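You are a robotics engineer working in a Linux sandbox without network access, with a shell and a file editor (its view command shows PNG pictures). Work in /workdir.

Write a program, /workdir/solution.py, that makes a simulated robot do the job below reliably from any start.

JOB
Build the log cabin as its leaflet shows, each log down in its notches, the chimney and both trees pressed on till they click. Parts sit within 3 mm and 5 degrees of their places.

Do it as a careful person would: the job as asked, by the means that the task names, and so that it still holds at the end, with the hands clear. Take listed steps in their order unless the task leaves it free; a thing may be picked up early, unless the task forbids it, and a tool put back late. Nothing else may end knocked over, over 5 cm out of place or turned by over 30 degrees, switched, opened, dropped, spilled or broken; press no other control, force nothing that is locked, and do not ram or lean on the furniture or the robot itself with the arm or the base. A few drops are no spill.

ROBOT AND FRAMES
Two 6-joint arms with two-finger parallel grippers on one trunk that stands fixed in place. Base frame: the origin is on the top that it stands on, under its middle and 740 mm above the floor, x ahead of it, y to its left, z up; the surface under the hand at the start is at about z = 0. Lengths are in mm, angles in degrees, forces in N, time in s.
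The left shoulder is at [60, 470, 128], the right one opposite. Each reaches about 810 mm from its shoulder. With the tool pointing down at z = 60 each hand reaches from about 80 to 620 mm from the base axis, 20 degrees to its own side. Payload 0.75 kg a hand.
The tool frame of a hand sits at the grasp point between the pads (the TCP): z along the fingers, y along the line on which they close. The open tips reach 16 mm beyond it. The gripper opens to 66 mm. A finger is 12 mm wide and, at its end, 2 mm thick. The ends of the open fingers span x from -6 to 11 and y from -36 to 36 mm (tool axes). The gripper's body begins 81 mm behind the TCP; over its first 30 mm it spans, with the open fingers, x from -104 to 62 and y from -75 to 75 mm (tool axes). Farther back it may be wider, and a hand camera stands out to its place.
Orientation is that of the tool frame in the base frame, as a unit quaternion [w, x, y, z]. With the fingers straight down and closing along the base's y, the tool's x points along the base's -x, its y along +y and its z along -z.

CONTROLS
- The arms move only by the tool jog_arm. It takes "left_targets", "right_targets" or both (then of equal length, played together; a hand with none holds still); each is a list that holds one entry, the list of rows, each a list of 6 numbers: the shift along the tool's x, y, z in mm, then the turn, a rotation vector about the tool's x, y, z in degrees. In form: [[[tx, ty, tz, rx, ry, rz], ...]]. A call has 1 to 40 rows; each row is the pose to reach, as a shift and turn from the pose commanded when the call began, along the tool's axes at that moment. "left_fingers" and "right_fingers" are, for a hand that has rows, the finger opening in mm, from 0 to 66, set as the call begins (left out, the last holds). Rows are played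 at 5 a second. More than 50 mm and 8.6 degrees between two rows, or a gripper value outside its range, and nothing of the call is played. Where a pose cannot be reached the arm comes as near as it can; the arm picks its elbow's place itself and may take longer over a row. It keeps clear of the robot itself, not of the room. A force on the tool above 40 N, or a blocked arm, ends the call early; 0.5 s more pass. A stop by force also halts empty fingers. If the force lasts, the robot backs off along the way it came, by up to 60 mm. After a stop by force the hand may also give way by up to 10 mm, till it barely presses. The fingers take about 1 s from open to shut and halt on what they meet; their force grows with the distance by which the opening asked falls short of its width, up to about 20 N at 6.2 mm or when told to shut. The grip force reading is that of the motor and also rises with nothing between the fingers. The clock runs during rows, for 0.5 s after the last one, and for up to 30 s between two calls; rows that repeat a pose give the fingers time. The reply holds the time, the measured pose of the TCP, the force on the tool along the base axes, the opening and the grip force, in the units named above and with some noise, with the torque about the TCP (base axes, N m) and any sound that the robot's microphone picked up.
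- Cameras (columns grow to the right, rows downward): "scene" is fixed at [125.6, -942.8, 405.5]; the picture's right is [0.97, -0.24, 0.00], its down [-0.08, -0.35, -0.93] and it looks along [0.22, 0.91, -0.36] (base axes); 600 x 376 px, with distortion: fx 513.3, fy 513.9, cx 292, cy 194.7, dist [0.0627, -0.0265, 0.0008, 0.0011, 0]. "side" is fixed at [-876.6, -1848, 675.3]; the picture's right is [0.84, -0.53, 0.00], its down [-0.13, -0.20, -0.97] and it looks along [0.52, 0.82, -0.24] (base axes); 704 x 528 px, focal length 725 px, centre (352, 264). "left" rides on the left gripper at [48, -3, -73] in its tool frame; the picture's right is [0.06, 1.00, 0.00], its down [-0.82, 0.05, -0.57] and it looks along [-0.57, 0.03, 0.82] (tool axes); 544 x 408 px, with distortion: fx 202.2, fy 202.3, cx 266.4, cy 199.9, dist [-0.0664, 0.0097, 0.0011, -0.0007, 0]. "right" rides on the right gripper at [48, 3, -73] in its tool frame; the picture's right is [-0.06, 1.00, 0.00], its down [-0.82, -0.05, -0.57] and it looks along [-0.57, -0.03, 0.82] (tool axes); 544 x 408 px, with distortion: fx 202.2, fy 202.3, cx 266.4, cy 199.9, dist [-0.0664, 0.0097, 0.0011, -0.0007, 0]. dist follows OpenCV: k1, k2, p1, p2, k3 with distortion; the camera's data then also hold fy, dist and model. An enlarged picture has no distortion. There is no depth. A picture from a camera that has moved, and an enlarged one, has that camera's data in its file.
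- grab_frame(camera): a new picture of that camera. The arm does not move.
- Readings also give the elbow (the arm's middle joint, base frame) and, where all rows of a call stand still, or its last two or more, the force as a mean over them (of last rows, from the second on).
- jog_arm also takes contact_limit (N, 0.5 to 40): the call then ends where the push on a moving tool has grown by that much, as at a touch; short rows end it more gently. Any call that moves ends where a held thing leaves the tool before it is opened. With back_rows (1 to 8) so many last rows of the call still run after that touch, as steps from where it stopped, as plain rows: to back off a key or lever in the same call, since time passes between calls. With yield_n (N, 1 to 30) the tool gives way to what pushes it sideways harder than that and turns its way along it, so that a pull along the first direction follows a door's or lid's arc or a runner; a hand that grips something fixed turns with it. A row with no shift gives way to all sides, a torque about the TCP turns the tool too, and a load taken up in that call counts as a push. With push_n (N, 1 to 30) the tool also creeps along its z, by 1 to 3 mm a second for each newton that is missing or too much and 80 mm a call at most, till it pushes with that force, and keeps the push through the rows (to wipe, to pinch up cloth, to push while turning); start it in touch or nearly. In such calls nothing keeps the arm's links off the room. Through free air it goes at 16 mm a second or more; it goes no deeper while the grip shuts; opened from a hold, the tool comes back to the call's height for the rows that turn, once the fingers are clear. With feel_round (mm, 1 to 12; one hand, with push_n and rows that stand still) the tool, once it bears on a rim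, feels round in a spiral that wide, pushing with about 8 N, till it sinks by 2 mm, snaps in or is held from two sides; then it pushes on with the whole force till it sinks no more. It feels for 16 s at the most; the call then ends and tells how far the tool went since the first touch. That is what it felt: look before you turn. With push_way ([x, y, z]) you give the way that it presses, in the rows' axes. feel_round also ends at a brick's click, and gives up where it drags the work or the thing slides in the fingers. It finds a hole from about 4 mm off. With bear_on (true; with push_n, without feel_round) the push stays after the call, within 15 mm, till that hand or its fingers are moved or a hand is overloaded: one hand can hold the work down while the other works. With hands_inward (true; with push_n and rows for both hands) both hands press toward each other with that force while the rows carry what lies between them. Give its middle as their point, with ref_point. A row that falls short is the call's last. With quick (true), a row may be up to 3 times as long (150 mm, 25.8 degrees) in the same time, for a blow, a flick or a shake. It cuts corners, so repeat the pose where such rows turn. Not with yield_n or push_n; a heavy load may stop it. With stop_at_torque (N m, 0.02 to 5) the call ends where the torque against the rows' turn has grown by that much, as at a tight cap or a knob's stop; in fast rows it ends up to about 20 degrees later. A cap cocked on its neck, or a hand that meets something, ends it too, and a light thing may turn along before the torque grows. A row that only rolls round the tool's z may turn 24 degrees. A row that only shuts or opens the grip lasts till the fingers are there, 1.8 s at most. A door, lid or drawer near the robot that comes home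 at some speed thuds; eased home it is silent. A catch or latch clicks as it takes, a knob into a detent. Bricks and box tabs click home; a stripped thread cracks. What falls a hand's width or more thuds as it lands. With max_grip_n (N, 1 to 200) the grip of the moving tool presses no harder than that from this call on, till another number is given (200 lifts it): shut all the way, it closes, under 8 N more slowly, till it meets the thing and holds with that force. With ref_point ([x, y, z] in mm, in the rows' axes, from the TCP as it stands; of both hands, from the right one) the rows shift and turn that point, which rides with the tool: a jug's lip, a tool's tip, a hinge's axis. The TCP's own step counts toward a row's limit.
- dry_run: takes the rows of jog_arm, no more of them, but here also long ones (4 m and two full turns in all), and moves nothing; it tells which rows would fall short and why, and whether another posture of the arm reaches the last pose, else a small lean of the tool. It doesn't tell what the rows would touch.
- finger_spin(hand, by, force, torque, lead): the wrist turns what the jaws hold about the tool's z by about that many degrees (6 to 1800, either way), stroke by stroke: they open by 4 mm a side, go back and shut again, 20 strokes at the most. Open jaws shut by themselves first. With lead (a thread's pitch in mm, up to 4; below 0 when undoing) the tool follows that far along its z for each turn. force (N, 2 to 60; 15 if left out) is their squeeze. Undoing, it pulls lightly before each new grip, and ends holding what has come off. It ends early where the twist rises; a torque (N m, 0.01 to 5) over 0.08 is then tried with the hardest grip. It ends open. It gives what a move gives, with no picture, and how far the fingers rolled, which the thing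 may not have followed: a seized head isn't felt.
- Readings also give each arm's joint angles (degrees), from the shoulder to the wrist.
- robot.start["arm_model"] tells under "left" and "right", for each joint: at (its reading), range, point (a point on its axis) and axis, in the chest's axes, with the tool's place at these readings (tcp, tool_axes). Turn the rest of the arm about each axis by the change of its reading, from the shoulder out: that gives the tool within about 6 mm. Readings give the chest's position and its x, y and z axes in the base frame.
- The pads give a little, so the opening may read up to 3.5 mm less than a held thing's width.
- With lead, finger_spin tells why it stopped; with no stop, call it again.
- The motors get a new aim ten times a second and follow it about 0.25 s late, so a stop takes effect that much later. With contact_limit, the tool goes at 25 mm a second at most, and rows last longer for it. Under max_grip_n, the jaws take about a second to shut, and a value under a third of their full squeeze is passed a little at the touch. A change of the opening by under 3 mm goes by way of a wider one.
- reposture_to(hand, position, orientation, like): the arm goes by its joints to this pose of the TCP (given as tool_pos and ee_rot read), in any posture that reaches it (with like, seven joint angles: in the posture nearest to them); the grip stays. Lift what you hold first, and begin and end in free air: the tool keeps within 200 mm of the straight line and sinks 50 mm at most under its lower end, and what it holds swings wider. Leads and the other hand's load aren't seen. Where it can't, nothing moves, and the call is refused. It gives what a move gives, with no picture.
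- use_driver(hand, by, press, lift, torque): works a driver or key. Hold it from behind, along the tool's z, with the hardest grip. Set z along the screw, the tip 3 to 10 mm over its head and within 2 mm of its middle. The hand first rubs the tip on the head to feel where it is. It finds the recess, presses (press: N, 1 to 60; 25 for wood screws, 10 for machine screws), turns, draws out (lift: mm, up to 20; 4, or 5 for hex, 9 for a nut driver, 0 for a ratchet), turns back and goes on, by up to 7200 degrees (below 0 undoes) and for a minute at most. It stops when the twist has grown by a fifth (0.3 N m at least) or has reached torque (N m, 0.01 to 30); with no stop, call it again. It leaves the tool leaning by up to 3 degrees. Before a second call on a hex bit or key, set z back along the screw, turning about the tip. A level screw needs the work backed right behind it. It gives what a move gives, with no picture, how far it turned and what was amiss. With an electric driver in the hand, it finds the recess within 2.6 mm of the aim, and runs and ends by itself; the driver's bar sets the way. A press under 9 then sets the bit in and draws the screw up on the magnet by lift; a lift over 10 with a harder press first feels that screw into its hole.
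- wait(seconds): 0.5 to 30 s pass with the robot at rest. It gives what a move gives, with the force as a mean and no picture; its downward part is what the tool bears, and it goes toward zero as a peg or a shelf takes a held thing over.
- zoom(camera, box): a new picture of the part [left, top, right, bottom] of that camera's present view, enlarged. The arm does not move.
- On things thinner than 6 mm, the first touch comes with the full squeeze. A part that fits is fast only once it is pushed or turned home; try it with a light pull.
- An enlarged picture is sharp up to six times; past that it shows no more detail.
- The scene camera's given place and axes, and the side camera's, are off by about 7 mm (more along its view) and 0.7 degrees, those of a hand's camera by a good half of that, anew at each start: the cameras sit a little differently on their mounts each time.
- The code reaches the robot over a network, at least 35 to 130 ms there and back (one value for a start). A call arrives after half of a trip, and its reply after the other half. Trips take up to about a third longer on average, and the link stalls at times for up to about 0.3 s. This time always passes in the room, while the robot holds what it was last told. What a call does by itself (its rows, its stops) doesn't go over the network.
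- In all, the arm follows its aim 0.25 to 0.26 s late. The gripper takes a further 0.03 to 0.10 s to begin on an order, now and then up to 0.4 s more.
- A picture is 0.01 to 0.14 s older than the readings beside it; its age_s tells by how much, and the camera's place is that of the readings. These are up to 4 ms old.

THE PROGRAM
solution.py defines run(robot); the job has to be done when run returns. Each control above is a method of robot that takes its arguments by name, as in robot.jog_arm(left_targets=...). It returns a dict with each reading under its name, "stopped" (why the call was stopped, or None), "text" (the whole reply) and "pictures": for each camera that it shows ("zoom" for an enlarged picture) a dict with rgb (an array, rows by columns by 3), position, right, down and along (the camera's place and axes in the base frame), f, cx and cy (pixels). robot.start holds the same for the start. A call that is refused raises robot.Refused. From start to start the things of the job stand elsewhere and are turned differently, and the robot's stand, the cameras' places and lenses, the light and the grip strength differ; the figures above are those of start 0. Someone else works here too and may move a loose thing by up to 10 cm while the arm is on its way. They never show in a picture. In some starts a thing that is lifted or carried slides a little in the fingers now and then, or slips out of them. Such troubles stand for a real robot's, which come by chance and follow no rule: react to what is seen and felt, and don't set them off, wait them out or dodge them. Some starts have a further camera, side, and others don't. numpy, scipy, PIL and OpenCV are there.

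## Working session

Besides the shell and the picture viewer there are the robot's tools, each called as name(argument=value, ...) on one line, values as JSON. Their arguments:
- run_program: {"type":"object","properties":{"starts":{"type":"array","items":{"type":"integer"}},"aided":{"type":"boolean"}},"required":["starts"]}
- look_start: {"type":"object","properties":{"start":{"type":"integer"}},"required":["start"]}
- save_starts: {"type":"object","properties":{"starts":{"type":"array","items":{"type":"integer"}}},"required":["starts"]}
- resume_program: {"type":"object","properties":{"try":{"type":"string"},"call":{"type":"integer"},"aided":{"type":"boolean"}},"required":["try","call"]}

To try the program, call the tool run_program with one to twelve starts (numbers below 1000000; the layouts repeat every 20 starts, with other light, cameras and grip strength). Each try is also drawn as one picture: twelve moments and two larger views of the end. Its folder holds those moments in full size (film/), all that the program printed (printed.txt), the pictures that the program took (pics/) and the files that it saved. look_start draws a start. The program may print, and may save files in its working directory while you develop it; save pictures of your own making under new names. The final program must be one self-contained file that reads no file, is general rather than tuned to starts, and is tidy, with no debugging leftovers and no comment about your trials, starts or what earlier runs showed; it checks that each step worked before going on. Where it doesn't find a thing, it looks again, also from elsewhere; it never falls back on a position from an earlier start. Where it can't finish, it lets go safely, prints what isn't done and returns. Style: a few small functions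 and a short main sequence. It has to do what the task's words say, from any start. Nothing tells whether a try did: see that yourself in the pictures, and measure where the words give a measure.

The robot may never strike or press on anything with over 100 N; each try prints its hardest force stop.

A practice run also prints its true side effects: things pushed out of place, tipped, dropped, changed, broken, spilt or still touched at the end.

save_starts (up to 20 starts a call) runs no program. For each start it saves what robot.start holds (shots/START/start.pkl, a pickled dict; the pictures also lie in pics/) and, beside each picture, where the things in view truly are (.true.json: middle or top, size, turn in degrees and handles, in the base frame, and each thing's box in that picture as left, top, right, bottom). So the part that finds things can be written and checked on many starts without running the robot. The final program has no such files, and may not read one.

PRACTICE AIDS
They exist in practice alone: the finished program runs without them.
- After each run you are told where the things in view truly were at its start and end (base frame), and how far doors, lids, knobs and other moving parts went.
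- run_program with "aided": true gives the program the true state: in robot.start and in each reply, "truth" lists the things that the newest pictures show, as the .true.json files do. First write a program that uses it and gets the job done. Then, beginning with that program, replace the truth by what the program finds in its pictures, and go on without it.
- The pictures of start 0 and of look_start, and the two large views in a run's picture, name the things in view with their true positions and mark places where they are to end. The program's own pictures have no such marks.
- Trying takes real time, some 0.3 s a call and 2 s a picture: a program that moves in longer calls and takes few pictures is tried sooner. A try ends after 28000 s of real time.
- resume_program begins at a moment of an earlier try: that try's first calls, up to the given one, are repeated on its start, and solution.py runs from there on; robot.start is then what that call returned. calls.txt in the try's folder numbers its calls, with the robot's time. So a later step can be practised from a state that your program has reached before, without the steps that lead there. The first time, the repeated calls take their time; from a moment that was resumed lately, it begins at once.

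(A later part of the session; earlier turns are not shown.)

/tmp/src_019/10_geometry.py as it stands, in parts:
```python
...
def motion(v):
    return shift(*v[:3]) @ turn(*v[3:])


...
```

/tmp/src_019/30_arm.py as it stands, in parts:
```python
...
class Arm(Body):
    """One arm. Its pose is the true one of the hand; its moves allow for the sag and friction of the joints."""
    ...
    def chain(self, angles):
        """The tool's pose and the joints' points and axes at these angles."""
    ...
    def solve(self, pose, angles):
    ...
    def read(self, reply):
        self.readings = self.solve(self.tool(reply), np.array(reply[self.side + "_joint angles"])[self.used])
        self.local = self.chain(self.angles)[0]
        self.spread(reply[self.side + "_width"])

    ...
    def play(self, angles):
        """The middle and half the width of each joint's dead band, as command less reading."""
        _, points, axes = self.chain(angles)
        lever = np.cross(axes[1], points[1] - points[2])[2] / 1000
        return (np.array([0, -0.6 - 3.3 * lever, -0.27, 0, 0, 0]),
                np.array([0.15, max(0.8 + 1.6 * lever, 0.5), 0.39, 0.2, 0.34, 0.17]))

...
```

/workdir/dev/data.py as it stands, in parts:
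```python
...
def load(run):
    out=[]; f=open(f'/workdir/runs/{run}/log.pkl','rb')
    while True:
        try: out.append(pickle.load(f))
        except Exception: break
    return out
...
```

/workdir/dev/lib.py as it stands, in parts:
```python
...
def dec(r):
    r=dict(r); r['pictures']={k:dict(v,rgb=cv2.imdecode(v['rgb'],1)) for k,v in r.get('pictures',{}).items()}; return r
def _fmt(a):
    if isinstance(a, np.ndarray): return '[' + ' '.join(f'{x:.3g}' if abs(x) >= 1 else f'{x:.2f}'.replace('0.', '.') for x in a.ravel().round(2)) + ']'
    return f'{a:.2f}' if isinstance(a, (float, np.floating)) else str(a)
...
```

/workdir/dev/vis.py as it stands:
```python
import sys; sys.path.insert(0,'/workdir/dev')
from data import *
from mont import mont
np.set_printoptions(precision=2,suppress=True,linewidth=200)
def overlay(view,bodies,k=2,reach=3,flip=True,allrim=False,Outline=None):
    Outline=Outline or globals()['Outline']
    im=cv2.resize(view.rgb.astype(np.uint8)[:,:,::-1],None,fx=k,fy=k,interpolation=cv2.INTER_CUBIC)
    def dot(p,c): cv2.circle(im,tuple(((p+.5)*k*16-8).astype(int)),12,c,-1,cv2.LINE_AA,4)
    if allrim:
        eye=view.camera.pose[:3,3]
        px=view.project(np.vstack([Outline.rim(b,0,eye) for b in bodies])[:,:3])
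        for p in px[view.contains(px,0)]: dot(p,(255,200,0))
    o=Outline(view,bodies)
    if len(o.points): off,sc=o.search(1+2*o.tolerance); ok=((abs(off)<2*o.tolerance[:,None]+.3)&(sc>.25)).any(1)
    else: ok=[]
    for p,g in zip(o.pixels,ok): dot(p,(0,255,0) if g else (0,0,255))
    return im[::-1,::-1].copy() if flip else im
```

```bash
cd /workdir; export OMP_NUM_THREADS=1; cat > dev/calls.py <<'E'
# calls.py RUN a b : the calls with forces
exec(open('/workdir/dev/lib.py').read())
L=load(sys.argv[1])
for i in range(int(sys.argv[2]),int(sys.argv[3])+1):
    n,k,r=L[i]
    if n=='jog_arm':
        s='left' if 'left_targets' in k else 'right'; rows=np.array(k[s+'_targets'][0])
        print(i,s,len(rows),'first',_fmt(rows[0]),'last',_fmt(rows[-1]),{a:b for a,b in k.items() if 'targets' not in a and a!='push_way'},'pos',_fmt(np.array(r[s+'_tool_pos'])),'F',_fmt(np.array(r[s+'_force'])),'w',r[s+'_width'],'q',_fmt(np.array(r[s+'_joint angles'])),(r['stopped'] or '')[:60])
E
python3 dev/calls.py 019_start38 170 181; python3 dev/calls.py 019_start39 144 150; grep PLAN runs/019_start39/dev.txt | head -5 | cut -c1-200; grep -h "PLAN short" runs/019_start{32,33,35,44}/dev.txt | cut -c1-200; python3 dev/show.py 019_start38 171 173
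```

```text
170 left 19 first [2.03 .71 7.79 -.39 .40 -.16] last [43.2 420 -13.2 6.36 13.4 -83.8] {'left_fingers': 36.000000000000014} pos [327 509 103] F [14.8 -.40 .00] w 35.5 q [-18.8 -7.5 .00 125 15.3 69.5 56.8] 
172 left 9 first [-1.49 .63 6.43 -1.3 .64 -.00] last [-18 7.57 55.7 -1.89 .81 -.34] {} pos [324 509 54.3] F [1.2 -13.6 15.7] w 35.5 q [-19.3 -2.7 .00 130 17.1 59.6 53.6] 
174 left 7 first [.15 -.45 -1.05 .13 -.10 .08] last [-11.2 1.53 25.8 -.80 -.07 .72] {} pos [324 507 35] F [4.7 1 -2.8] w 35.5 q [-19.2 .70 .00 131 18 56.6 52] stopped in row 6 (left hand): the force on the tool passed i
175 left 7 first [-.57 -4.45 -9.64 1.54 -.89 .35] last [10.7 -3.98 -48.8 1.65 -1.19 -.18] {} pos [323 508 79.6] F [.60 -4.2 -11.9] w 35.5 q [-19.2 -5.5 .00 128 16.2 65.2 55.1] 
176 left 4 first [1.49 1.11 -3.17 .08 -.08 .87] last [1.51 .99 -24.6 -.15 -1 .26] {'left_fingers': 36.000000000000014} pos [323 509 102] F [3.9 -6.6 -12.8] w 35.5 q [-18.9 -7.9 .00 125 15 69.9 57] 
178 left 9 first [-.53 1.94 10.1 -1.2 .95 -.32] last [-17.1 4.1 58.7 -1.26 1.08 -.51] {} pos [331 510 62] F [-.30 -20.8 20] w 35.5 q [-18.7 -3.5 .00 129 16.7 59.6 54] 
180 left 8 first [.14 -.44 -1.03 .12 -.09 .07] last [-10.7 10.1 33.3 -2.08 .99 -.07] {} pos [329 508 49.5] F [7.6 1.6 -.40] w 35.5 q [-18.9 -1.4 .00 130 17.5 58.2 52.8] stopped in row 6 (left hand): the force on the tool passed i
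181 left 7 first [-.52 -4.13 -9.53 1.5 -.87 .32] last [10.2 -3.99 -48.9 1.61 -1.17 -.21] {} pos [330 509 93.1] F [1.6 -2.9 -11] w 35.5 q [-18.8 -6.8 .00 126 16 66.6 55.9] 
144 left 7 first [-1.14 -1.92 -21.9 1.63 -1.41 .08] last [1.72 .02 -68.2 1.79 -1.51 .24] {} pos [382 99.8 96.5] F [.10 .70 -7.9] w 30.6 q [48.5 30.9 .00 70.4 1.3 81.3 48.3] 
147 left 21 first [.72 2.31 4.29 -.37 .78 -.38] last [62.7 398 -1.41 25.9 22.8 -91] {'left_fingers': 36.000000000000014} pos [323 488 112] F [13.7 -5 1.4] w 35.5 q [-25.9 -5.5 .00 126 30.7 76.4 53.4] 
149 left 9 first [-3.25 .39 5.4 -1.22 .61 -.39] last [-36.4 3.23 46.3 -1.3 .27 -2.85] {} pos [320 486 86.9] F [-6.3 -3 -3.8] w 35.5 q [-26.3 -2.9 .00 129 31.9 72.1 51.5] stopped in row 7 (left hand): the force on the tool passed i
150 left 7 first [2.67 -2.83 -8.19 1.33 -.77 .81] last [25.2 -.60 -41.8 1.19 -.90 .99] {} pos [322 488 132] F [.20 .20 -7.8] w 35.5 q [-26.2 -8.1 .00 125 30.6 79.3 56.2] 
  59   60 PLAN long log 3.88 left hold [1 .00 11.2] z [-.01 -.34 -.94] x [.01 .94 -.34] [11 26 95 23 57 -89] [46 40 68 16 59 -51]
  86   97 PLAN long log 15.34 left hold [1 2.74 11.9] z [-.22 -.34 -.92] x [-.07 .94 -.33] [19 2 133 29 54 -86] [49 36 76 26 64 -50]
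 118  140 PLAN short log 1.55 left hold [3.25 .00 9.4] z [.00 -.00 -1] x [-1 .01 -.00] [-5 6 123 .00 51 88] [50 34 73 .00 72 49]
 146  181 PLAN short log 5.22 left hold [-5.81 .00 8.04] z [.50 -.01 -.87] x [.87 -.01 .50] [-26 5 132 32 60 46] [67 46 59 -30 66 -104]
 150  190 PLAN short log 5.22 left hold [-5.81 .00 8.04] z [.50 -.01 -.87] x [.87 -.01 .50] [-26 5 132 32 60 46] [67 46 59 -30 66 -104]
 110  132 PLAN short log 1.47 left hold [3.25 .00 9.4] z [.00 -.00 -1] x [-1 -.05 -.00] [6 6 124 -.00 51 -86] [52 29 83 .00 68 55]
 138  170 PLAN short log 4.06 left hold [-5.11 .00 8.95] z [.34 .02 -.94] x [.94 .05 .34] [21 1 133 -23 55 -56] [66 45 57 -20 72 -106]
 252  316 PLAN short log 1.47 left hold [3.25 .00 9.4] z [.00 .00 -1] x [-1 -.05 -.00] [7 -12 145 -.00 47 -84] [52 27 81 .00 72 55]
 289  365 PLAN short log 4.79 left hold [-5.81 .00 8.04] z [.50 .02 -.87] x [.87 .04 .50] [39 -9 150 -27 62 -35] [70 41 61 -30 70 -99]
 145  168 PLAN short log 1.47 left hold [3.25 .00 9.4] z [.00 .00 -1] x [-1 -.08 -.00] [-5 4 126 .00 50 87] [52 28 84 .00 68 57]
 198  235 PLAN short log 3.92 left hold [-5.11 .00 8.95] z [.34 .03 -.94] x [.94 .07 .34] [-21 -1 136 24 54 56] [66 44 58 -20 72 -104]
 348  441 PLAN short log 1.48 left hold [3.25 .00 9.4] z [.00 .00 -1] x [-1 -.08 -.00] [-7 -15 147 .00 47 86] [52 27 82 .00 72 57]
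 384  476 PLAN short log 5.49 left hold [-17.1 .00 8.95] z [.34 .03 -.94] x [.94 .07 .34] [24 -19 155 -22 56 -49] [67 42 57 -20 75 -104]
 130  158 PLAN short log 1.47 left hold [3.25 .00 9.4] z [.00 -.00 -1] x [-1 .08 -.00] [-1 5 125 -.00 50 -87] [54 24 92 .00 65 49]
 171  211 PLAN short log 2.12 left hold [2.16 .00 10.5] z [.17 -.01 -.98] x [-.98 .08 -.17] [-8 -4 136 13 49 -104] [65 39 66 -9 71 63]
 275  345 PLAN short log 1.53 left hold [3.25 .00 9.4] z [.00 -.00 -1] x [-1 .08 -.00] [1 -14 146 -.00 47 -86] [54 22 90 .00 69 49]
 310  387 PLAN short log 2.35 left hold [2.16 .00 10.5] z [.17 -.01 -.98] x [-.98 .08 -.17] [-11 -24 156 13 51 -107] [65 37 64 -9 74 63]
 116  149 PLAN short log 1.35 left hold [3.25 .00 9.4] z [.00 -.00 -1] x [-1 .09 -.00] [-6 8 120 .00 52 78] [52 27 87 .00 67 47]
 147  193 PLAN short log 2.28 left hold [2.16 .00 10.5] z [.17 -.02 -.98] x [-.98 .09 -.17] [-1 -1 132 -13 48 92] [64 42 61 -9 73 61]
 246  314 PLAN short log 1.38 left hold [3.25 .00 9.4] z [.00 -.00 -1] x [-1 .09 -.00] [-11 -8 141 .00 47 72] [52 25 84 .00 71 47]
 286  371 PLAN short log 2.83 left hold [2.16 .00 10.5] z [.17 -.02 -.98] x [-.98 .09 -.17] [-6 -20 152 -14 46 87] [64 41 58 -9 76 60]
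```

```bash
cd /workdir; export OMP_NUM_THREADS=1; cat > /tmp/t.py <<'E'
exec(open('/workdir/dev/lib.py').read())
for run in ['019_start38','019_start39','019_start33','019_start44','018_start30','018_start27']:
    L=load(run)
    class Rb: start=dec(L[0][2])
    a=Arm(Rb,'left'); rows=[]
    if run.endswith('38'): print(a.points,a.axes,a.zero,a.home)
    for i,(n,k,r) in enumerate(L):
        if n=='jog_arm' and 'left_targets' in k:
            a.read(r); T,p,ax=a.chain(a.readings); rows.append((p[2:,1].max(),i,p,r['left_force'],bool(r['stopped']),a.readings))
    for m,i,p,F,st,q in sorted(rows,key=lambda r:-r[0])[:14:2]: print(run,i,_fmt(q.round()),*[_fmt(x.round()) for x in p[2:]],F,st)
E
python3 /tmp/t.py
```

```text
[[ 60.  470.1  79.8]
 [ 60.  470.1 127.8]
 [ 92.2 433.1 429.7]
 [216.3 290.9 495.8]
 [278.4 219.7 528.8]
 [277.6 220.4 424. ]] [[ 0.    0.   -1.  ]
 [ 0.75  0.66  0.  ]
 [ 0.75  0.66  0.  ]
 [-0.62  0.71 -0.33]
 [ 0.75  0.66 -0.  ]
 [ 0.01 -0.01  1.  ]] [ 48.9   -2.    72.72   0.1  109.84  48.81] [[ -1.     0.    -0.01 276.9 ]
 [  0.     1.     0.01 221.  ]
 [  0.01   0.01  -1.   329.1 ]
 [  0.     0.     0.     1.  ]]
019_start38 174 [-19 1 131 18 57 52] [119 491 427] [259 540 293] [330 564 226] [326 534 126] [4.7, 1.0, -2.8] True
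019_start38 196 [-19 -5 128 17 64 55] [93 482 432] [252 536 323] [331 564 268] [329 534 167] [3.7, 0.6, -4.4] True
019_start38 200 [-19 -5 128 16 64 55] [91 481 432] [249 536 323] [328 563 269] [326 534 168] [4.3, 1.5, -2.4] True
019_start38 188 [-19 -5 128 16 64 55] [93 481 432] [251 536 322] [330 563 267] [328 534 167] [4.2, 1.1, -2.2] True
019_start38 184 [-19 -5 129 17 62 55] [92 481 432] [250 535 321] [328 562 265] [328 534 164] [1.4, -1.7, -3.6] True
019_start38 170 [-19 -7 125 15 70 57] [79 476 433] [247 534 341] [331 562 295] [329 534 194] [14.8, -0.4, 0.0] False
019_start38 181 [-19 -7 126 16 67 56] [82 478 433] [247 534 335] [330 562 286] [330 534 185] [1.6, -2.9, -11.0] False
019_start39 149 [-26 -3 129 32 72 51] [100 490 431] [245 561 312] [317 597 253] [318 539 166] [-6.3, -3.0, -3.8] True
019_start39 157 [-26 -4 128 32 73 52] [96 487 431] [244 560 318] [318 596 262] [321 539 174] [-5.1, -3.0, -2.9] True
019_start39 150 [-26 -8 125 31 79 56] [75 477 434] [235 556 344] [316 596 299] [319 539 211] [0.2, 0.2, -7.8] False
019_start39 147 [-26 -6 126 31 76 53] [87 483 433] [242 558 331] [320 596 280] [321 539 192] [13.7, -5.0, 1.4] False
019_start39 158 [-26 -9 124 31 80 57] [71 475 434] [234 556 350] [316 596 308] [320 539 220] [1.2, -0.3, -8.2] False
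019_start39 173 [-26 -4 128 31 73 52] [95 487 432] [244 559 319] [319 595 263] [321 539 175] [-5.2, -1.6, -4.4] True
019_start39 165 [-26 -3 128 31 72 52] [98 488 431] [245 560 316] [318 595 258] [321 539 170] [-4.5, -1.8, -4.8] True
019_start33 201 [-20 -4 133 20 59 62] [94 482 432] [240 534 306] [314 560 243] [313 528 143] [0.8, 1.2, 5.8] False
019_start33 207 [-19 -5 133 20 59 62] [93 482 432] [240 534 307] [314 559 244] [313 527 144] [1.4, -0.3, -9.6] False
019_start33 203 [-19 -1 135 22 54 60] [111 488 429] [246 535 290] [313 559 220] [313 526 121] [1.1, 2.1, 7.0] False
019_start33 794 [83 -22 133 -47 41 72] [53 529 428] [76 342 359] [88 249 325] [145 197 254] [-0.8, 9.5, -1.9] False
019_start33 630 [113 -22 122 -48 76 95] [82 523 429] [7 341 392] [-31 250 374] [34 209 303] [-3.8, -7.0, 2.1] False
019_start33 673 [100 -19 124 -50 63 90] [67 509 431] [34 319 378] [18 224 351] [83 183 280] [-2.9, 0.3, 6.0] False
019_start33 307 [48 -19 134 -2 65 -38] [31 502 431] [153 368 348] [214 300 306] [217 302 201] [6.3, -7.9, 2.0] False
019_start44 479 [116 -24 123 -42 84 96] [89 531 426] [4 353 394] [-39 264 378] [25 236 299] [-4.3, -9.8, 3.9] False
019_start44 250 [-14 -12 138 6 57 73] [55 469 434] [211 508 315] [290 527 256] [287 517 152] [1.5, 1.3, 5.6] False
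019_start44 255 [-14 -8 141 7 50 73] [76 474 433] [219 509 298] [290 526 230] [288 516 125] [1.6, -0.3, 6.7] False
019_start44 413 [101 -22 126 -41 69 91] [70 525 429] [35 335 379] [17 239 354] [77 210 273] [-0.5, -1.4, 4.4] False
019_start44 248 [-14 -19 133 7 67 73] [21 461 431] [198 503 348] [286 525 307] [286 513 203] [9.8, 1.2, 2.8] False
019_start44 509 [101 -21 125 -42 70 91] [70 520 429] [32 330 379] [13 236 354] [74 207 273] [-1.5, 1.7, 3.3] False
019_start44 616 [101 -21 126 -42 70 91] [69 519 430] [33 330 376] [15 235 350] [77 209 269] [2.4, 8.1, -3.7] False
018_start30 590 [85 -27 128 -44 50 65] [53 550 423] [70 355 384] [79 257 365] [139 208 295] [0.2, 0.1, -7.7] False
018_start30 474 [115 -24 123 -50 79 95] [88 529 427] [3 351 394] [-39 262 377] [29 221 309] [-3.1, -7.3, 4.4] False
018_start30 401 [102 -20 125 -52 66 91] [70 515 430] [28 327 377] [8 232 350] [75 192 282] [-1.3, -8.3, 3.0] False
018_start30 242 [-6 -17 143 -3 54 82] [31 467 432] [191 484 313] [271 492 254] [269 497 149] [-1.0, 0.6, -9.1] False
018_start30 241 [-6 -13 146 -3 47 82] [52 469 434] [197 484 297] [270 492 229] [269 496 124] [2.2, -0.3, 5.0] False
018_start30 240 [-6 -13 146 -4 47 83] [50 469 434] [196 483 298] [270 491 230] [269 495 126] [3.1, -2.0, 6.5] False
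018_start30 239 [-5 -13 146 -4 48 83] [50 469 434] [197 482 298] [270 489 231] [269 494 126] [1.7, 1.3, 5.5] False
018_start27 283 [-25 -15 151 18 55 47] [39 461 433] [167 519 291] [231 549 220] [228 518 120] [1.8, 0.6, 5.6] False
018_start27 284 [-25 -21 148 17 62 50] [14 449 430] [158 515 307] [230 549 246] [226 518 146] [1.2, -0.9, -9.6] False
018_start27 279 [-24 -20 148 17 62 49] [19 452 431] [162 516 306] [233 548 244] [229 517 144] [0.7, 2.4, 6.6] False
018_start27 153 [-14 -1 130 20 60 58] [111 483 429] [263 521 305] [339 540 243] [336 509 144] [0.2, 0.2, 3.7] False
018_start27 158 [-14 2 132 21 54 56] [127 487 426] [267 522 288] [337 540 219] [335 509 119] [2.2, 0.8, 5.9] False
018_start27 157 [-14 2 132 21 54 55] [129 487 426] [268 522 286] [338 540 217] [334 508 117] [0.3, 0.9, 3.5] False
018_start27 464 [112 -24 123 -49 76 89] [84 532 427] [12 348 395] [-25 256 379] [41 214 309] [-2.7, -8.1, 3.9] False
```

View /workdir/runs/019_start39/film.png

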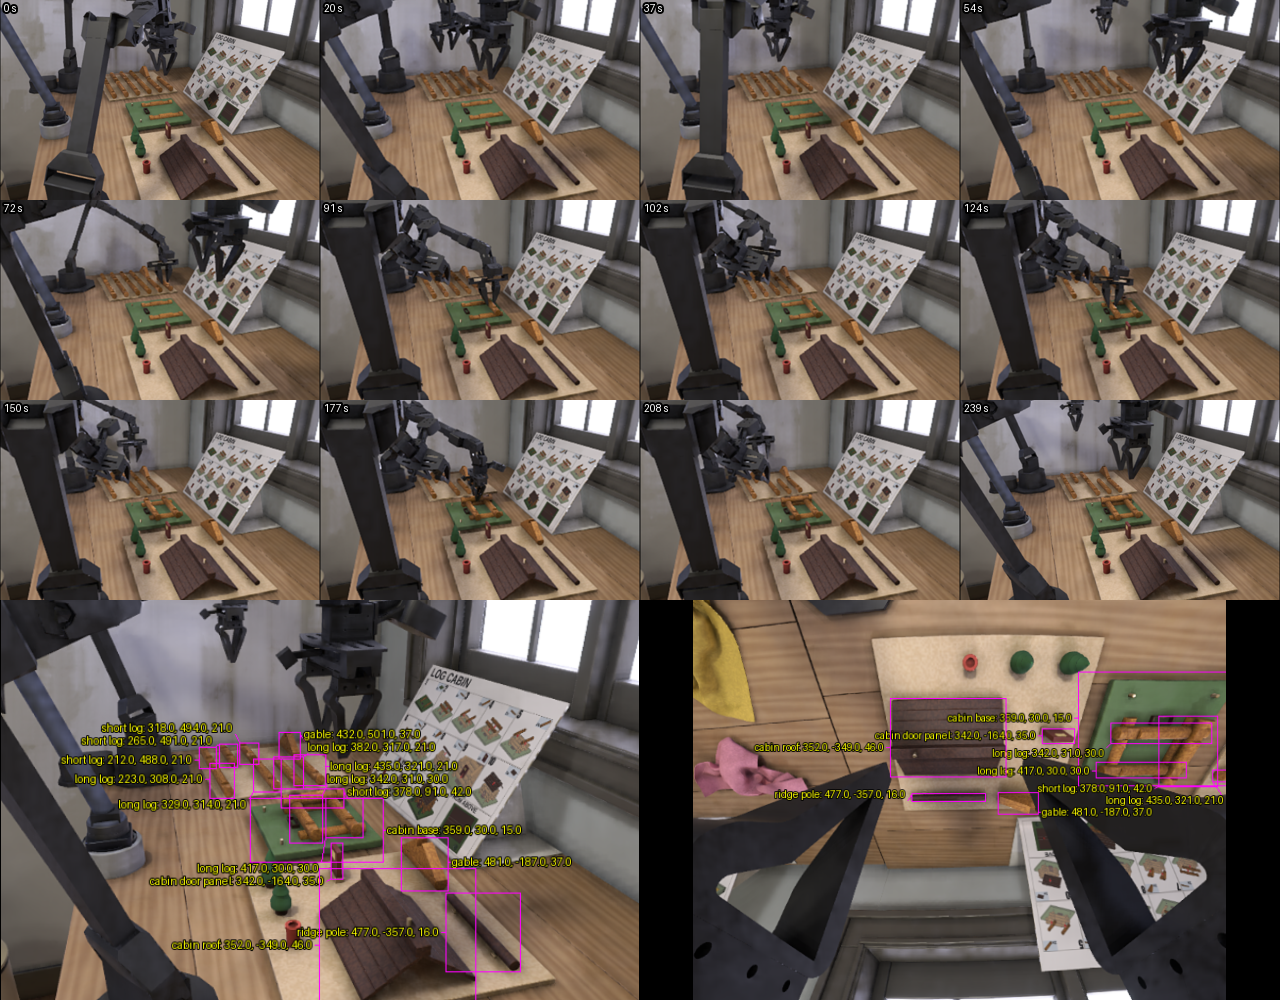

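```bash
cd /workdir; export OMP_NUM_THREADS=1; grep -n "travel left" runs/019_start39/dev.txt | head -8; python3 dev/show.py 019_start39 17 30 36 148 raw
```

```text
12:   7   12 travel left [290 105 270] height 217.60
17:   9   15 travel left [290 165 270] height 267.70
19:  11   17 travel left [300 205 230] height 230.00
22:  13   20 travel left [270 165 270] height 230.89
48:  21   24 travel left [305 400 300] height 269.83
62:  29   29 travel left [410 375 270] height 270.00
102:  54   54 travel left [400 165 270] height 270.00
104:  56   57 travel left [220 265 270] height 270.00
```

View /workdir/start0/pics/000_side.png

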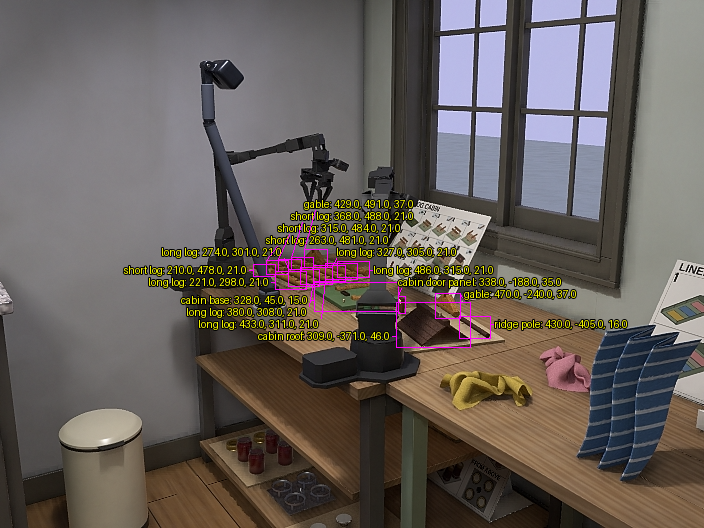

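View /tmp/m.png

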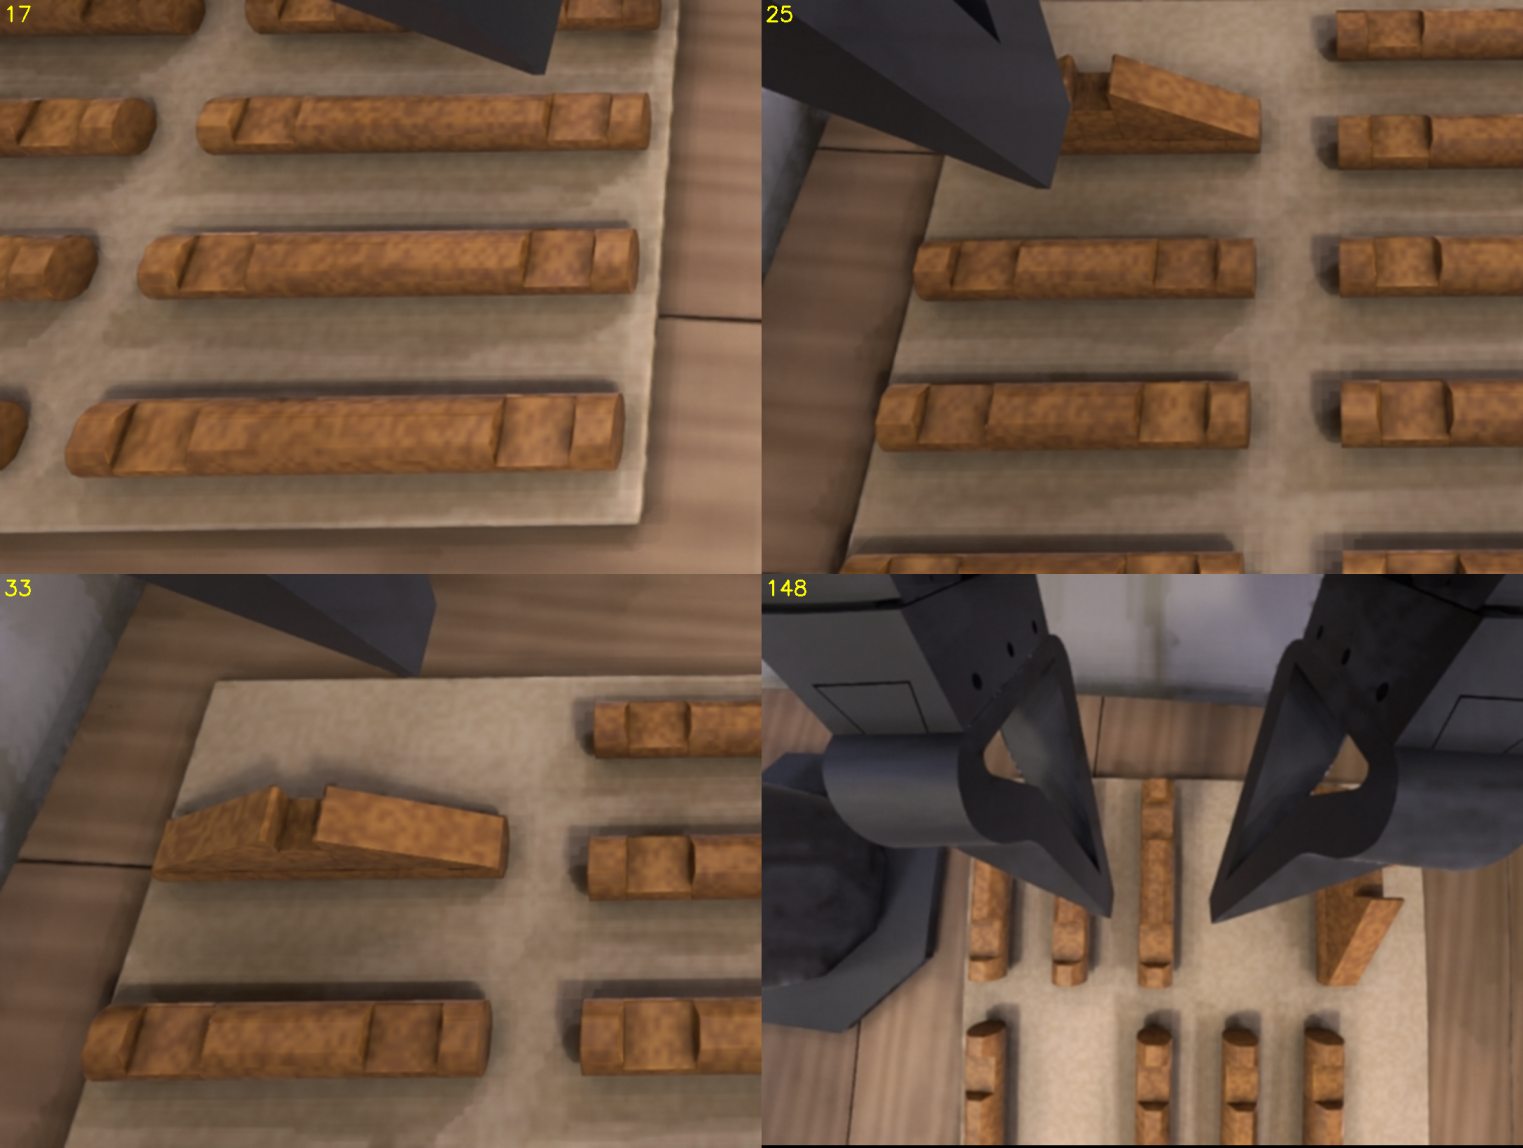

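```bash
cd /workdir; export OMP_NUM_THREADS=1; awk '$1>=530 && $1<=600' runs/019_start37/dev.txt | grep -v "look\|guess" | cut -c1-190; python3 dev/show.py 019_start37 549 550 553 554
```

```text
 535  684   settle [-1.85 -.65 .11] 0.29
 536  686   settle [-.95 .20 -.53] 0.42
 537  687 GRIPPED 28.50 29.84 [.37 -.50 1.53 -.21 .29 .26]
 538  689 travel left [280 340 290] height 209.65
 539  693 travel right [243 124 73.8] height 157.52
 540  699 travel left [258 267 213] height 213.33
 543  704 inspect [.66 .59 -.81 2.3 -1.58 -1.86] doubt [.51 .32 .76 1.85 1.15 .76] True
 546  706 inspect [.22 .18 -.00 .83 -.56 -.67] doubt [.43 .29 .64 1.39 .90 .76] True
 546  706 OVER [.23 -1 3.4 .79 -.59 -.58]
 547  708   settle [-.81 .86 -.64] 0.39
 548  710   settle [-.30 .93 -1.67] 0.14
 549  712   settle [-.30 .20 .32] 0.33
 551  712 inspect [.09 .06 .11 .13 -.23 -.21] doubt [.42 .29 .62 1.21 .85 .77] True
 551  712 OVER [-.28 .54 -.09 .11 -.02 -.50]
 554  715 inspect [.04 -.05 -.17 .05 -.18 -.08] doubt [.42 .29 .63 1.11 .96 .79] True
 554  715 DOWN [-2.02 1.42 9.65 .61 .26 -.36] False
 554  715 INTERRUPTED the tree did not go down
 555  717 travel right [243 124 74.8] height 74.78
 558  718 inspect [.08 .14 .06 .20 -.07 -.14] doubt [.46 .35 .70 1.15 1.04 .85] True
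 561  720 inspect [-.00 .03 .06 .04 .04 -.01] doubt [.40 .30 .63 1.05 .87 .86] True
 561  720 OVER [-.45 -.26 3.31 .05 -.20 .06]
 562  723   settle [-1.41 .41 -1.06] 0.29
 563  725   settle [-.03 .65 1.28] 0.51
 564  728   settle [.46 -.48 .20] 0.18
 566  728 inspect [-.06 -.01 -.06 -.14 -.07 .03] doubt [.40 .30 .61 1 .87 .86] True
 566  728 OVER [-.66 -.40 -.47 -.31 -.04 -.06]
 569  730 inspect [.07 -.11 -.19 -.26 -.09 .08] doubt [.41 .29 .63 .98 .97 .88] True
 569  730 DOWN [-2.6 .95 9.71 .09 .58 .13] False
 569  730 INTERRUPTED the tree did not go down
 570  732 travel right [243 124 74.9] height 74.90
 573  734 inspect [.02 .05 .74 -.11 -.04 .02] doubt [.44 .31 .69 1.04 1.12 .92] True
 576  736 inspect [.00 -.04 -.38 .10 .08 -.02] doubt [.40 .29 .62 .99 .92 .93] True
 576  736 OVER [-.09 .67 2.9 -.07 .03 .22]
 577  739   settle [-1.73 .97 -.56] 0.54
 578  741   settle [-.03 .74 .00] 0.25
 579  743   settle [.66 -.95 .93] 0.23
 581  743 inspect [-.02 -.09 -.05 -.09 .06 .08] doubt [.39 .29 .61 .96 .87 .93] True
 581  743 OVER [-.96 -.26 -.65 -.22 -.04 -.08]
 582  746   settle [-.07 -.95 -.59] 0.39
 583  748   settle [.13 1.42 -.92] 0.30
 584  750   settle [1.23 -.81 .32] 0.51
 586  750 inspect [-.11 .10 -.07 .03 .09 .04] doubt [.39 .29 .60 .94 .87 .93] True
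 586  750 OVER [-.77 -1.57 -.57 .03 -.19 .52]
 587  753   settle [2.02 -.55 -.95] 0.20
 588  755   settle [-1.76 .64 1.29] 0.29
 589  757   settle [.72 .21 3.29] 0.32
 591  757 inspect [.13 .02 .22 -.01 -.03 -.02] doubt [.39 .29 .60 .92 .89 .93] True
 591  757 OVER [.24 -.77 -2.92 -.01 -.30 .01]
 592  760   settle [-.42 .67 -1.46] 0.42
 594  760 inspect [-.01 -.00 .03 -.04 -.03 -.03] doubt [.38 .29 .59 .91 .85 .94] True
 594  760 OVER [.66 .53 1.49 .01 .36 -.17]
 597  762 inspect [.02 -.09 -.20 -.17 -.09 .04] doubt [.40 .30 .61 .91 .96 .95] True
 597  762 DOWN [.23 1.26 8.67 -.05 .33 -.24] False
 597  762 INTERRUPTED the tree did not go down
 598  765 travel left [280 340 290] height 214.69
 599  770 travel right [201 -155 54.3] height 154.29
```

```bash
cd /workdir; export OMP_NUM_THREADS=1; grep "PLAN tree\|PLAN chim\|PLAN roof\|PLAN door" runs/019_start{32,33,35,36,37,44}/dev.txt | cut -c14-190 | sed 's/dev.txt://'; cat > /tmp/t.py <<'E'
exec(open('/workdir/dev/lib.py').read())
L=load(sys.argv[1])
class Rb: start=dec(L[0][2])
a=Arm(Rb,'right')
for i,(n,k,r) in enumerate(L):
    if n=='jog_arm' and 'right_targets' in k:
        rows=k['right_targets'][0]; C=a.chain(a.command)[0]; a.read(r)
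        cs=[a.solve(C@motion(np.array(x)),a.readings) for x in (rows if int(sys.argv[2])<=i<=int(sys.argv[3]) else rows[-1:])]; a.command=cs[-1]
        if r['stopped'] or 'push_n' in k: a.command=a.readings
        if int(sys.argv[2])<=i<=int(sys.argv[3]): print(i,len(rows),'read',np.round(a.readings,2),'cmd-read',np.round(a.command-a.readings,2),'first-last',np.round(cs[1]-cs[-1],2))
print(a.play(a.readings))
E
python3 /tmp/t.py 019_start37 544 595
```

```text
t32/ 509  673 PLAN door 4.33 right hold [.00 -3 23.2] z [.34 .01 -.94] x [-.94 -.04 -.34] [53 8 117 -24 48 78] [72 38 66 -20 70 76]
t32/ 538  719 PLAN roof 4.41 right hold [.19 .00 69.3] z [-.02 .50 -.87] x [.04 -.87 -.50] [-3 -9 137 37 56 -106] [54 30 66 21 62 -45]
t32/ 607  811 PLAN chimney 1.96 right hold [-.87 .50 29.2] z [.16 .30 -.94] x [-.43 -.83 -.34] [30 -26 157 23 36 -59] [56 23 69 2 68 -7]
t32/ 637  851 PLAN tree 4.97 right hold [1.5 -5.62 23] z [.48 .15 -.87] x [.83 .26 .50] [72 20 107 -22 75 -37] [81 47 58 -30 64 -106]
t32/ 722  993 PLAN tree 4.96 right hold [1.5 -5.62 23] z [.48 .15 -.87] x [.83 .26 .50] [67 24 100 -14 82 -23] [81 47 58 -30 64 -106]
t32/ 781 1074 PLAN tree 2.44 right hold [-.26 .97 26.2] z [.33 .10 -.94] x [-.90 -.29 -.34] [45 -13 147 20 29 -44] [72 22 99 -21 49 67]
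t33/ 616  793 PLAN door 4.24 right hold [-.00 -9.11 20.9] z [.34 .02 -.94] x [.94 .07 .34] [42 27 87 13 82 35] [73 37 68 -20 69 -105]
t33/ 663  864 PLAN roof 4.69 right hold [.19 .00 69.3] z [-.04 .50 -.87] x [.07 -.86 -.50] [4 -.00 126 35 59 -109] [54 31 63 21 64 -47]
t33/ 700  916 PLAN chimney 2.14 right hold [-.71 .71 29.2] z [.23 .26 -.94] x [-.61 -.71 -.35] [28 -19 152 26 37 -69] [58 24 67 -4 69 10]
t33/ 729  951 PLAN tree 4.79 right hold [1.5 -5.62 23] z [.47 .16 -.87] x [.82 .29 .50] [69 26 98 -12 84 -20] [81 46 59 -30 63 -108]
t33/ 781 1024 PLAN tree 2.39 right hold [-.26 .97 26.2] z [.32 .11 -.94] x [-.89 -.31 -.34] [60 -11 145 -18 28 39] [71 22 99 -21 49 64]
t35/ 525  676 PLAN door 6.42 right hold [.00 -3 23.2] z [.34 -.03 -.94] x [-.94 .08 -.34] [57 12 111 -24 52 82] [77 44 56 -20 78 85]
t35/ 573  741 PLAN roof 4.02 right hold [.19 .00 69.3] z [.04 .50 -.87] x [-.07 -.86 -.50] [5 -12 140 38 51 -99] [59 27 70 15 57 -32]
t35/ 614  799 PLAN chimney 1.99 right hold [-.97 .26 29.2] z [.12 .32 -.94] x [-.32 -.89 -.34] [41 -22 154 22 33 -53] [61 22 70 3 68 -11]
t35/ 645  839 PLAN tree 6.70 right hold [3.17 -5.5 21.7] z [.58 .28 -.77] x [.69 .33 .64] [46 29 97 29 84 37] [86 48 61 -42 57 -101]
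t35/ 677  900 PLAN tree 2.38 right hold [-1.32 -4.93 23.9] z [.32 -.12 -.94] x [.88 -.32 .34] [62 13 115 -6 71 -13] [80 32 81 -21 71 -72]
t36/ 453  633 PLAN door 5.22 right hold [.00 -3 23.2] z [.34 -.03 -.94] x [-.94 .09 -.34] [55 7 118 -24 48 79] [71 42 58 -20 76 80]
t36/ 480  675 PLAN roof 4.24 right hold [.19 .00 69.3] z [.04 .50 -.87] x [-.08 -.86 -.50] [-3 -11 138 37 56 -107] [53 30 66 18 60 -37]
t36/ 499  720 PLAN roof 4.30 right hold [.19 .00 69.3] z [.05 .50 -.87] x [-.08 -.86 -.50] [-5 -12 140 36 57 -108] [53 30 65 18 60 -37]
t36/ 533  769 PLAN chimney 2.12 right hold [-.97 .26 29.2] z [.12 .32 -.94] x [-.32 -.88 -.34] [30 -28 158 23 37 -60] [54 24 67 5 70 -17]
t36/ 561  803 PLAN tree 6.61 right hold [3.17 -5.5 21.7] z [.58 .27 -.77] x [.70 .32 .64] [42 23 109 30 79 36] [80 45 65 -42 52 -104]
t36/ 593  865 PLAN tree 2.46 right hold [-.26 .97 26.2] z [.34 .06 -.94] x [-.93 -.16 -.34] [48 -14 149 17 28 -38] [72 25 93 -22 54 74]
t37/ 439  547 PLAN door 6.52 right hold [.00 -3 23.2] z [.34 -.01 -.94] x [-.94 .04 -.34] [60 10 114 -23 48 73] [74 43 57 -20 76 80]
t37/ 472  594 PLAN roof 4.55 right hold [.19 .00 69.3] z [.02 .50 -.87] x [-.03 -.87 -.50] [6 -5 132 36 57 -108] [56 30 65 18 60 -37]
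t37/ 499  631 PLAN chimney 2.19 right hold [-.97 .26 29.2] z [.10 .33 -.94] x [-.27 -.90 -.34] [36 -23 155 23 35 -58] [57 25 66 5 70 -17]
t37/ 528  666 PLAN tree 6.45 right hold [3.17 -5.5 21.7] z [.57 .30 -.77] x [.68 .36 .64] [78 30 96 -22 89 -28] [83 46 64 -42 52 -104]
t37/ 613  803 PLAN tree 6.68 right hold [3.17 -5.5 21.7] z [.57 .30 -.77] x [.68 .36 .64] [44 21 112 37 72 44] [83 46 64 -42 53 -104]
t37/ 692  936 PLAN tree 6.45 right hold [3.17 -5.5 21.7] z [.57 .30 -.77] x [.68 .36 .64] [50 28 99 24 86 31] [83 46 64 -41 53 -104]
t44/ 467  624 PLAN door 5.57 right hold [.00 -3 23.2] z [.34 -.03 -.94] x [-.94 .09 -.34] [54 6 119 -23 44 68] [74 44 55 -20 78 83]
t44/ 499  673 PLAN roof 4.37 right hold [.19 .00 69.3] z [.04 .50 -.87] x [-.08 -.86 -.50] [-1 -3 129 35 60 -112] [57 28 68 16 58 -33]
t44/ 536  728 PLAN chimney 1.96 right hold [-.71 .71 29.2] z [.27 .21 -.94] x [-.72 -.60 -.34] [27 -27 157 18 33 -45] [63 24 68 -8 70 25]
t44/ 570  773 PLAN tree 6.61 right hold [3.17 -5.5 21.7] z [.58 .27 -.77] x [.69 .32 .64] [77 23 108 -27 81 -33] [83 47 62 -42 56 -102]
t44/ 605  832 PLAN tree 2.50 right hold [-.26 .97 26.2] z [.34 .06 -.94] x [-.93 -.16 -.34] [44 -15 149 17 28 -38] [76 26 92 -22 56 78]
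544 4 read [  81.79   42.69   66.24  -36.06   47.66 -103.25] cmd-read [-0.22 -1.96 -0.42  0.84  0.41 -0.36] first-last [ 0.47  0.54 -2.15 -0.39  2.92 -0.31]
547 8 read [  81.31   42.2    67.72  -36.05   45.66 -103.11] cmd-read [-0.22  0.58 -0.74  1.07  0.56 -0.77] first-last [-0.21 -2.76 -0.8   1.23  1.01 -1.52]
548 8 read [  81.28   42.18   67.37  -35.34   46.08 -103.74] cmd-read [-0.19  0.76 -0.7   0.79  0.28 -0.43] first-last [-0.23 -2.73 -1.63  1.21  1.71 -1.5 ]
549 8 read [  81.29   42.41   67.41  -35.59   45.75 -103.07] cmd-read [-0.18  0.7  -0.8   0.98  0.46 -0.96] first-last [-0.23 -2.75 -1.58  1.21  1.69 -1.49]
552 6 read [  81.3    42.73   67.74  -36.63   44.82 -102.17] cmd-read [-0.19  1.03 -0.53  1.31  0.38 -0.72] first-last [-0.01 -0.56 -0.45  0.55  0.8  -0.83]
555 7 read [  81.37   40.21   64.46  -33.35   49.91 -107.05] cmd-read [-0.31 -1.7  -1.48  0.96  0.64 -0.81] first-last [ 0.03  2.26  2.84 -2.53 -4.12  3.98]
556 3 read [  81.34   40.34   66.83  -34.05   47.21 -105.59] cmd-read [-0.37  0.84 -1.05  1.2   0.66 -1.12] first-last [0. 0. 0. 0. 0. 0.]
559 5 read [  81.13   41.93   67.49  -34.7    45.5  -104.37] cmd-read [-0.38  0.44 -0.45  1.1   0.25 -0.88] first-last [ 0.16 -0.9  -0.92  0.56  1.58 -1.09]
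562 8 read [  80.89   41.73   68.4   -35.05   44.41 -103.69] cmd-read [-0.18  0.69 -0.75  1.09  0.64 -0.9 ] first-last [-0.24 -2.73 -1.61  1.24  1.71 -1.51]
563 8 read [  81.05   42.17   67.82  -34.65   45.23 -104.25] cmd-read [-0.2   0.43 -0.41  0.66  0.11 -0.34] first-last [-0.23 -2.71 -1.64  1.23  1.72 -1.51]
564 8 read [  81.11   42.09   67.89  -34.88   44.89 -103.73] cmd-read [-0.23  0.39 -0.3   0.59  0.16 -0.48] first-last [-0.23 -2.76 -1.57  1.23  1.69 -1.5 ]
567 6 read [  81.16   42.35   68.43  -36.42   43.76 -102.3 ] cmd-read [-0.27  0.8  -0.38  1.55  0.38 -0.96] first-last [-0.01 -0.54 -0.43  0.54  0.77 -0.8 ]
570 7 read [  81.11   39.64   65.23  -33.01   48.65 -106.97] cmd-read [-0.22 -1.87 -1.05  0.67  0.58 -0.74] first-last [ 0.03  2.31  2.77 -2.64 -4.11  4.03]
571 4 read [  81.38   40.02   67.36  -34.64   46.69 -105.05] cmd-read [-0.07  0.74 -0.86  1.1   0.68 -0.93] first-last [-0.07 -0.31 -0.88  0.56  0.76 -0.72]
574 5 read [  81.09   41.7    68.21  -35.45   44.72 -103.66] cmd-read [-0.18  0.6  -0.7   0.78  0.84 -0.49] first-last [ 0.07 -1.16 -0.72  0.84  1.34 -1.37]
577 8 read [  81.13   42.09   67.92  -35.79   45.34 -103.08] cmd-read [-0.09  0.48 -0.32  0.74  0.16 -0.4 ] first-last [-0.22 -2.71 -1.65  1.21  1.72 -1.52]
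578 8 read [  81.22   41.95   68.27  -35.69   44.91 -103.24] cmd-read [-0.11  0.54 -0.41  0.6   0.12 -0.19] first-last [-0.23 -2.75 -1.58  1.23  1.69 -1.52]
579 8 read [  81.28   42.31   67.77  -35.51   44.99 -103.21] cmd-read [-0.16  0.2   0.1   0.32 -0.13 -0.04] first-last [-0.23 -2.78 -1.54  1.23  1.67 -1.51]
582 8 read [  81.31   42.01   68.3   -36.15   44.46 -102.61] cmd-read [-0.16  0.32 -0.1   0.68  0.29 -0.47] first-last [-0.22 -2.79 -1.51  1.24  1.66 -1.52]
583 8 read [  81.31   41.54   69.09  -36.35   44.31 -102.38] cmd-read [-0.16  0.8  -0.92  1.05  0.67 -0.95] first-last [-0.22 -2.76 -1.58  1.24  1.69 -1.53]
584 8 read [  81.39   42.17   67.98  -35.62   44.93 -103.62] cmd-read [-0.25  0.52 -0.4   0.62  0.4  -0.1 ] first-last [-0.21 -0.41 -1.52  1.21  1.67 -1.49]
587 8 read [  81.45   42.06   67.85  -35.45   45.3  -103.34] cmd-read [-0.09  0.58 -0.26  0.35  0.14 -0.03] first-last [-0.53 -2.75 -1.57  1.21  1.69 -1.51]
588 8 read [  81.14   42.21   68.1   -35.96   44.99 -102.79] cmd-read [-0.2   0.44 -0.33  0.61  0.24 -0.38] first-last [-0.22 -2.78 -1.54  1.22  1.67 -1.51]
589 8 read [  81.35   42.37   68.13  -35.88   44.95 -103.05] cmd-read [-0.01  0.2  -0.39  0.64  0.29 -0.32] first-last [-0.52 -2.77 -1.55  1.22  1.68 -1.51]
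592 8 read [  81.23   41.68   68.75  -36.23   44.46 -102.49] cmd-read [-0.26  0.66 -0.9   0.98  0.66 -0.89] first-last [-0.22 -2.76 -1.56  1.23  1.68 -1.52]
595 7 read [  81.17   42.21   68.96  -36.85   43.86 -101.7 ] cmd-read [-0.2   0.81 -0.32  0.68  0.02 -0.3 ] first-last [-0.01 -0.71 -0.56  0.73  1.   -1.08]
(array([ 0.  , -0.47, -0.27,  0.  ,  0.  ,  0.  ]), array([0.15, 0.74, 0.39, 0.2 , 0.34, 0.17]))
```

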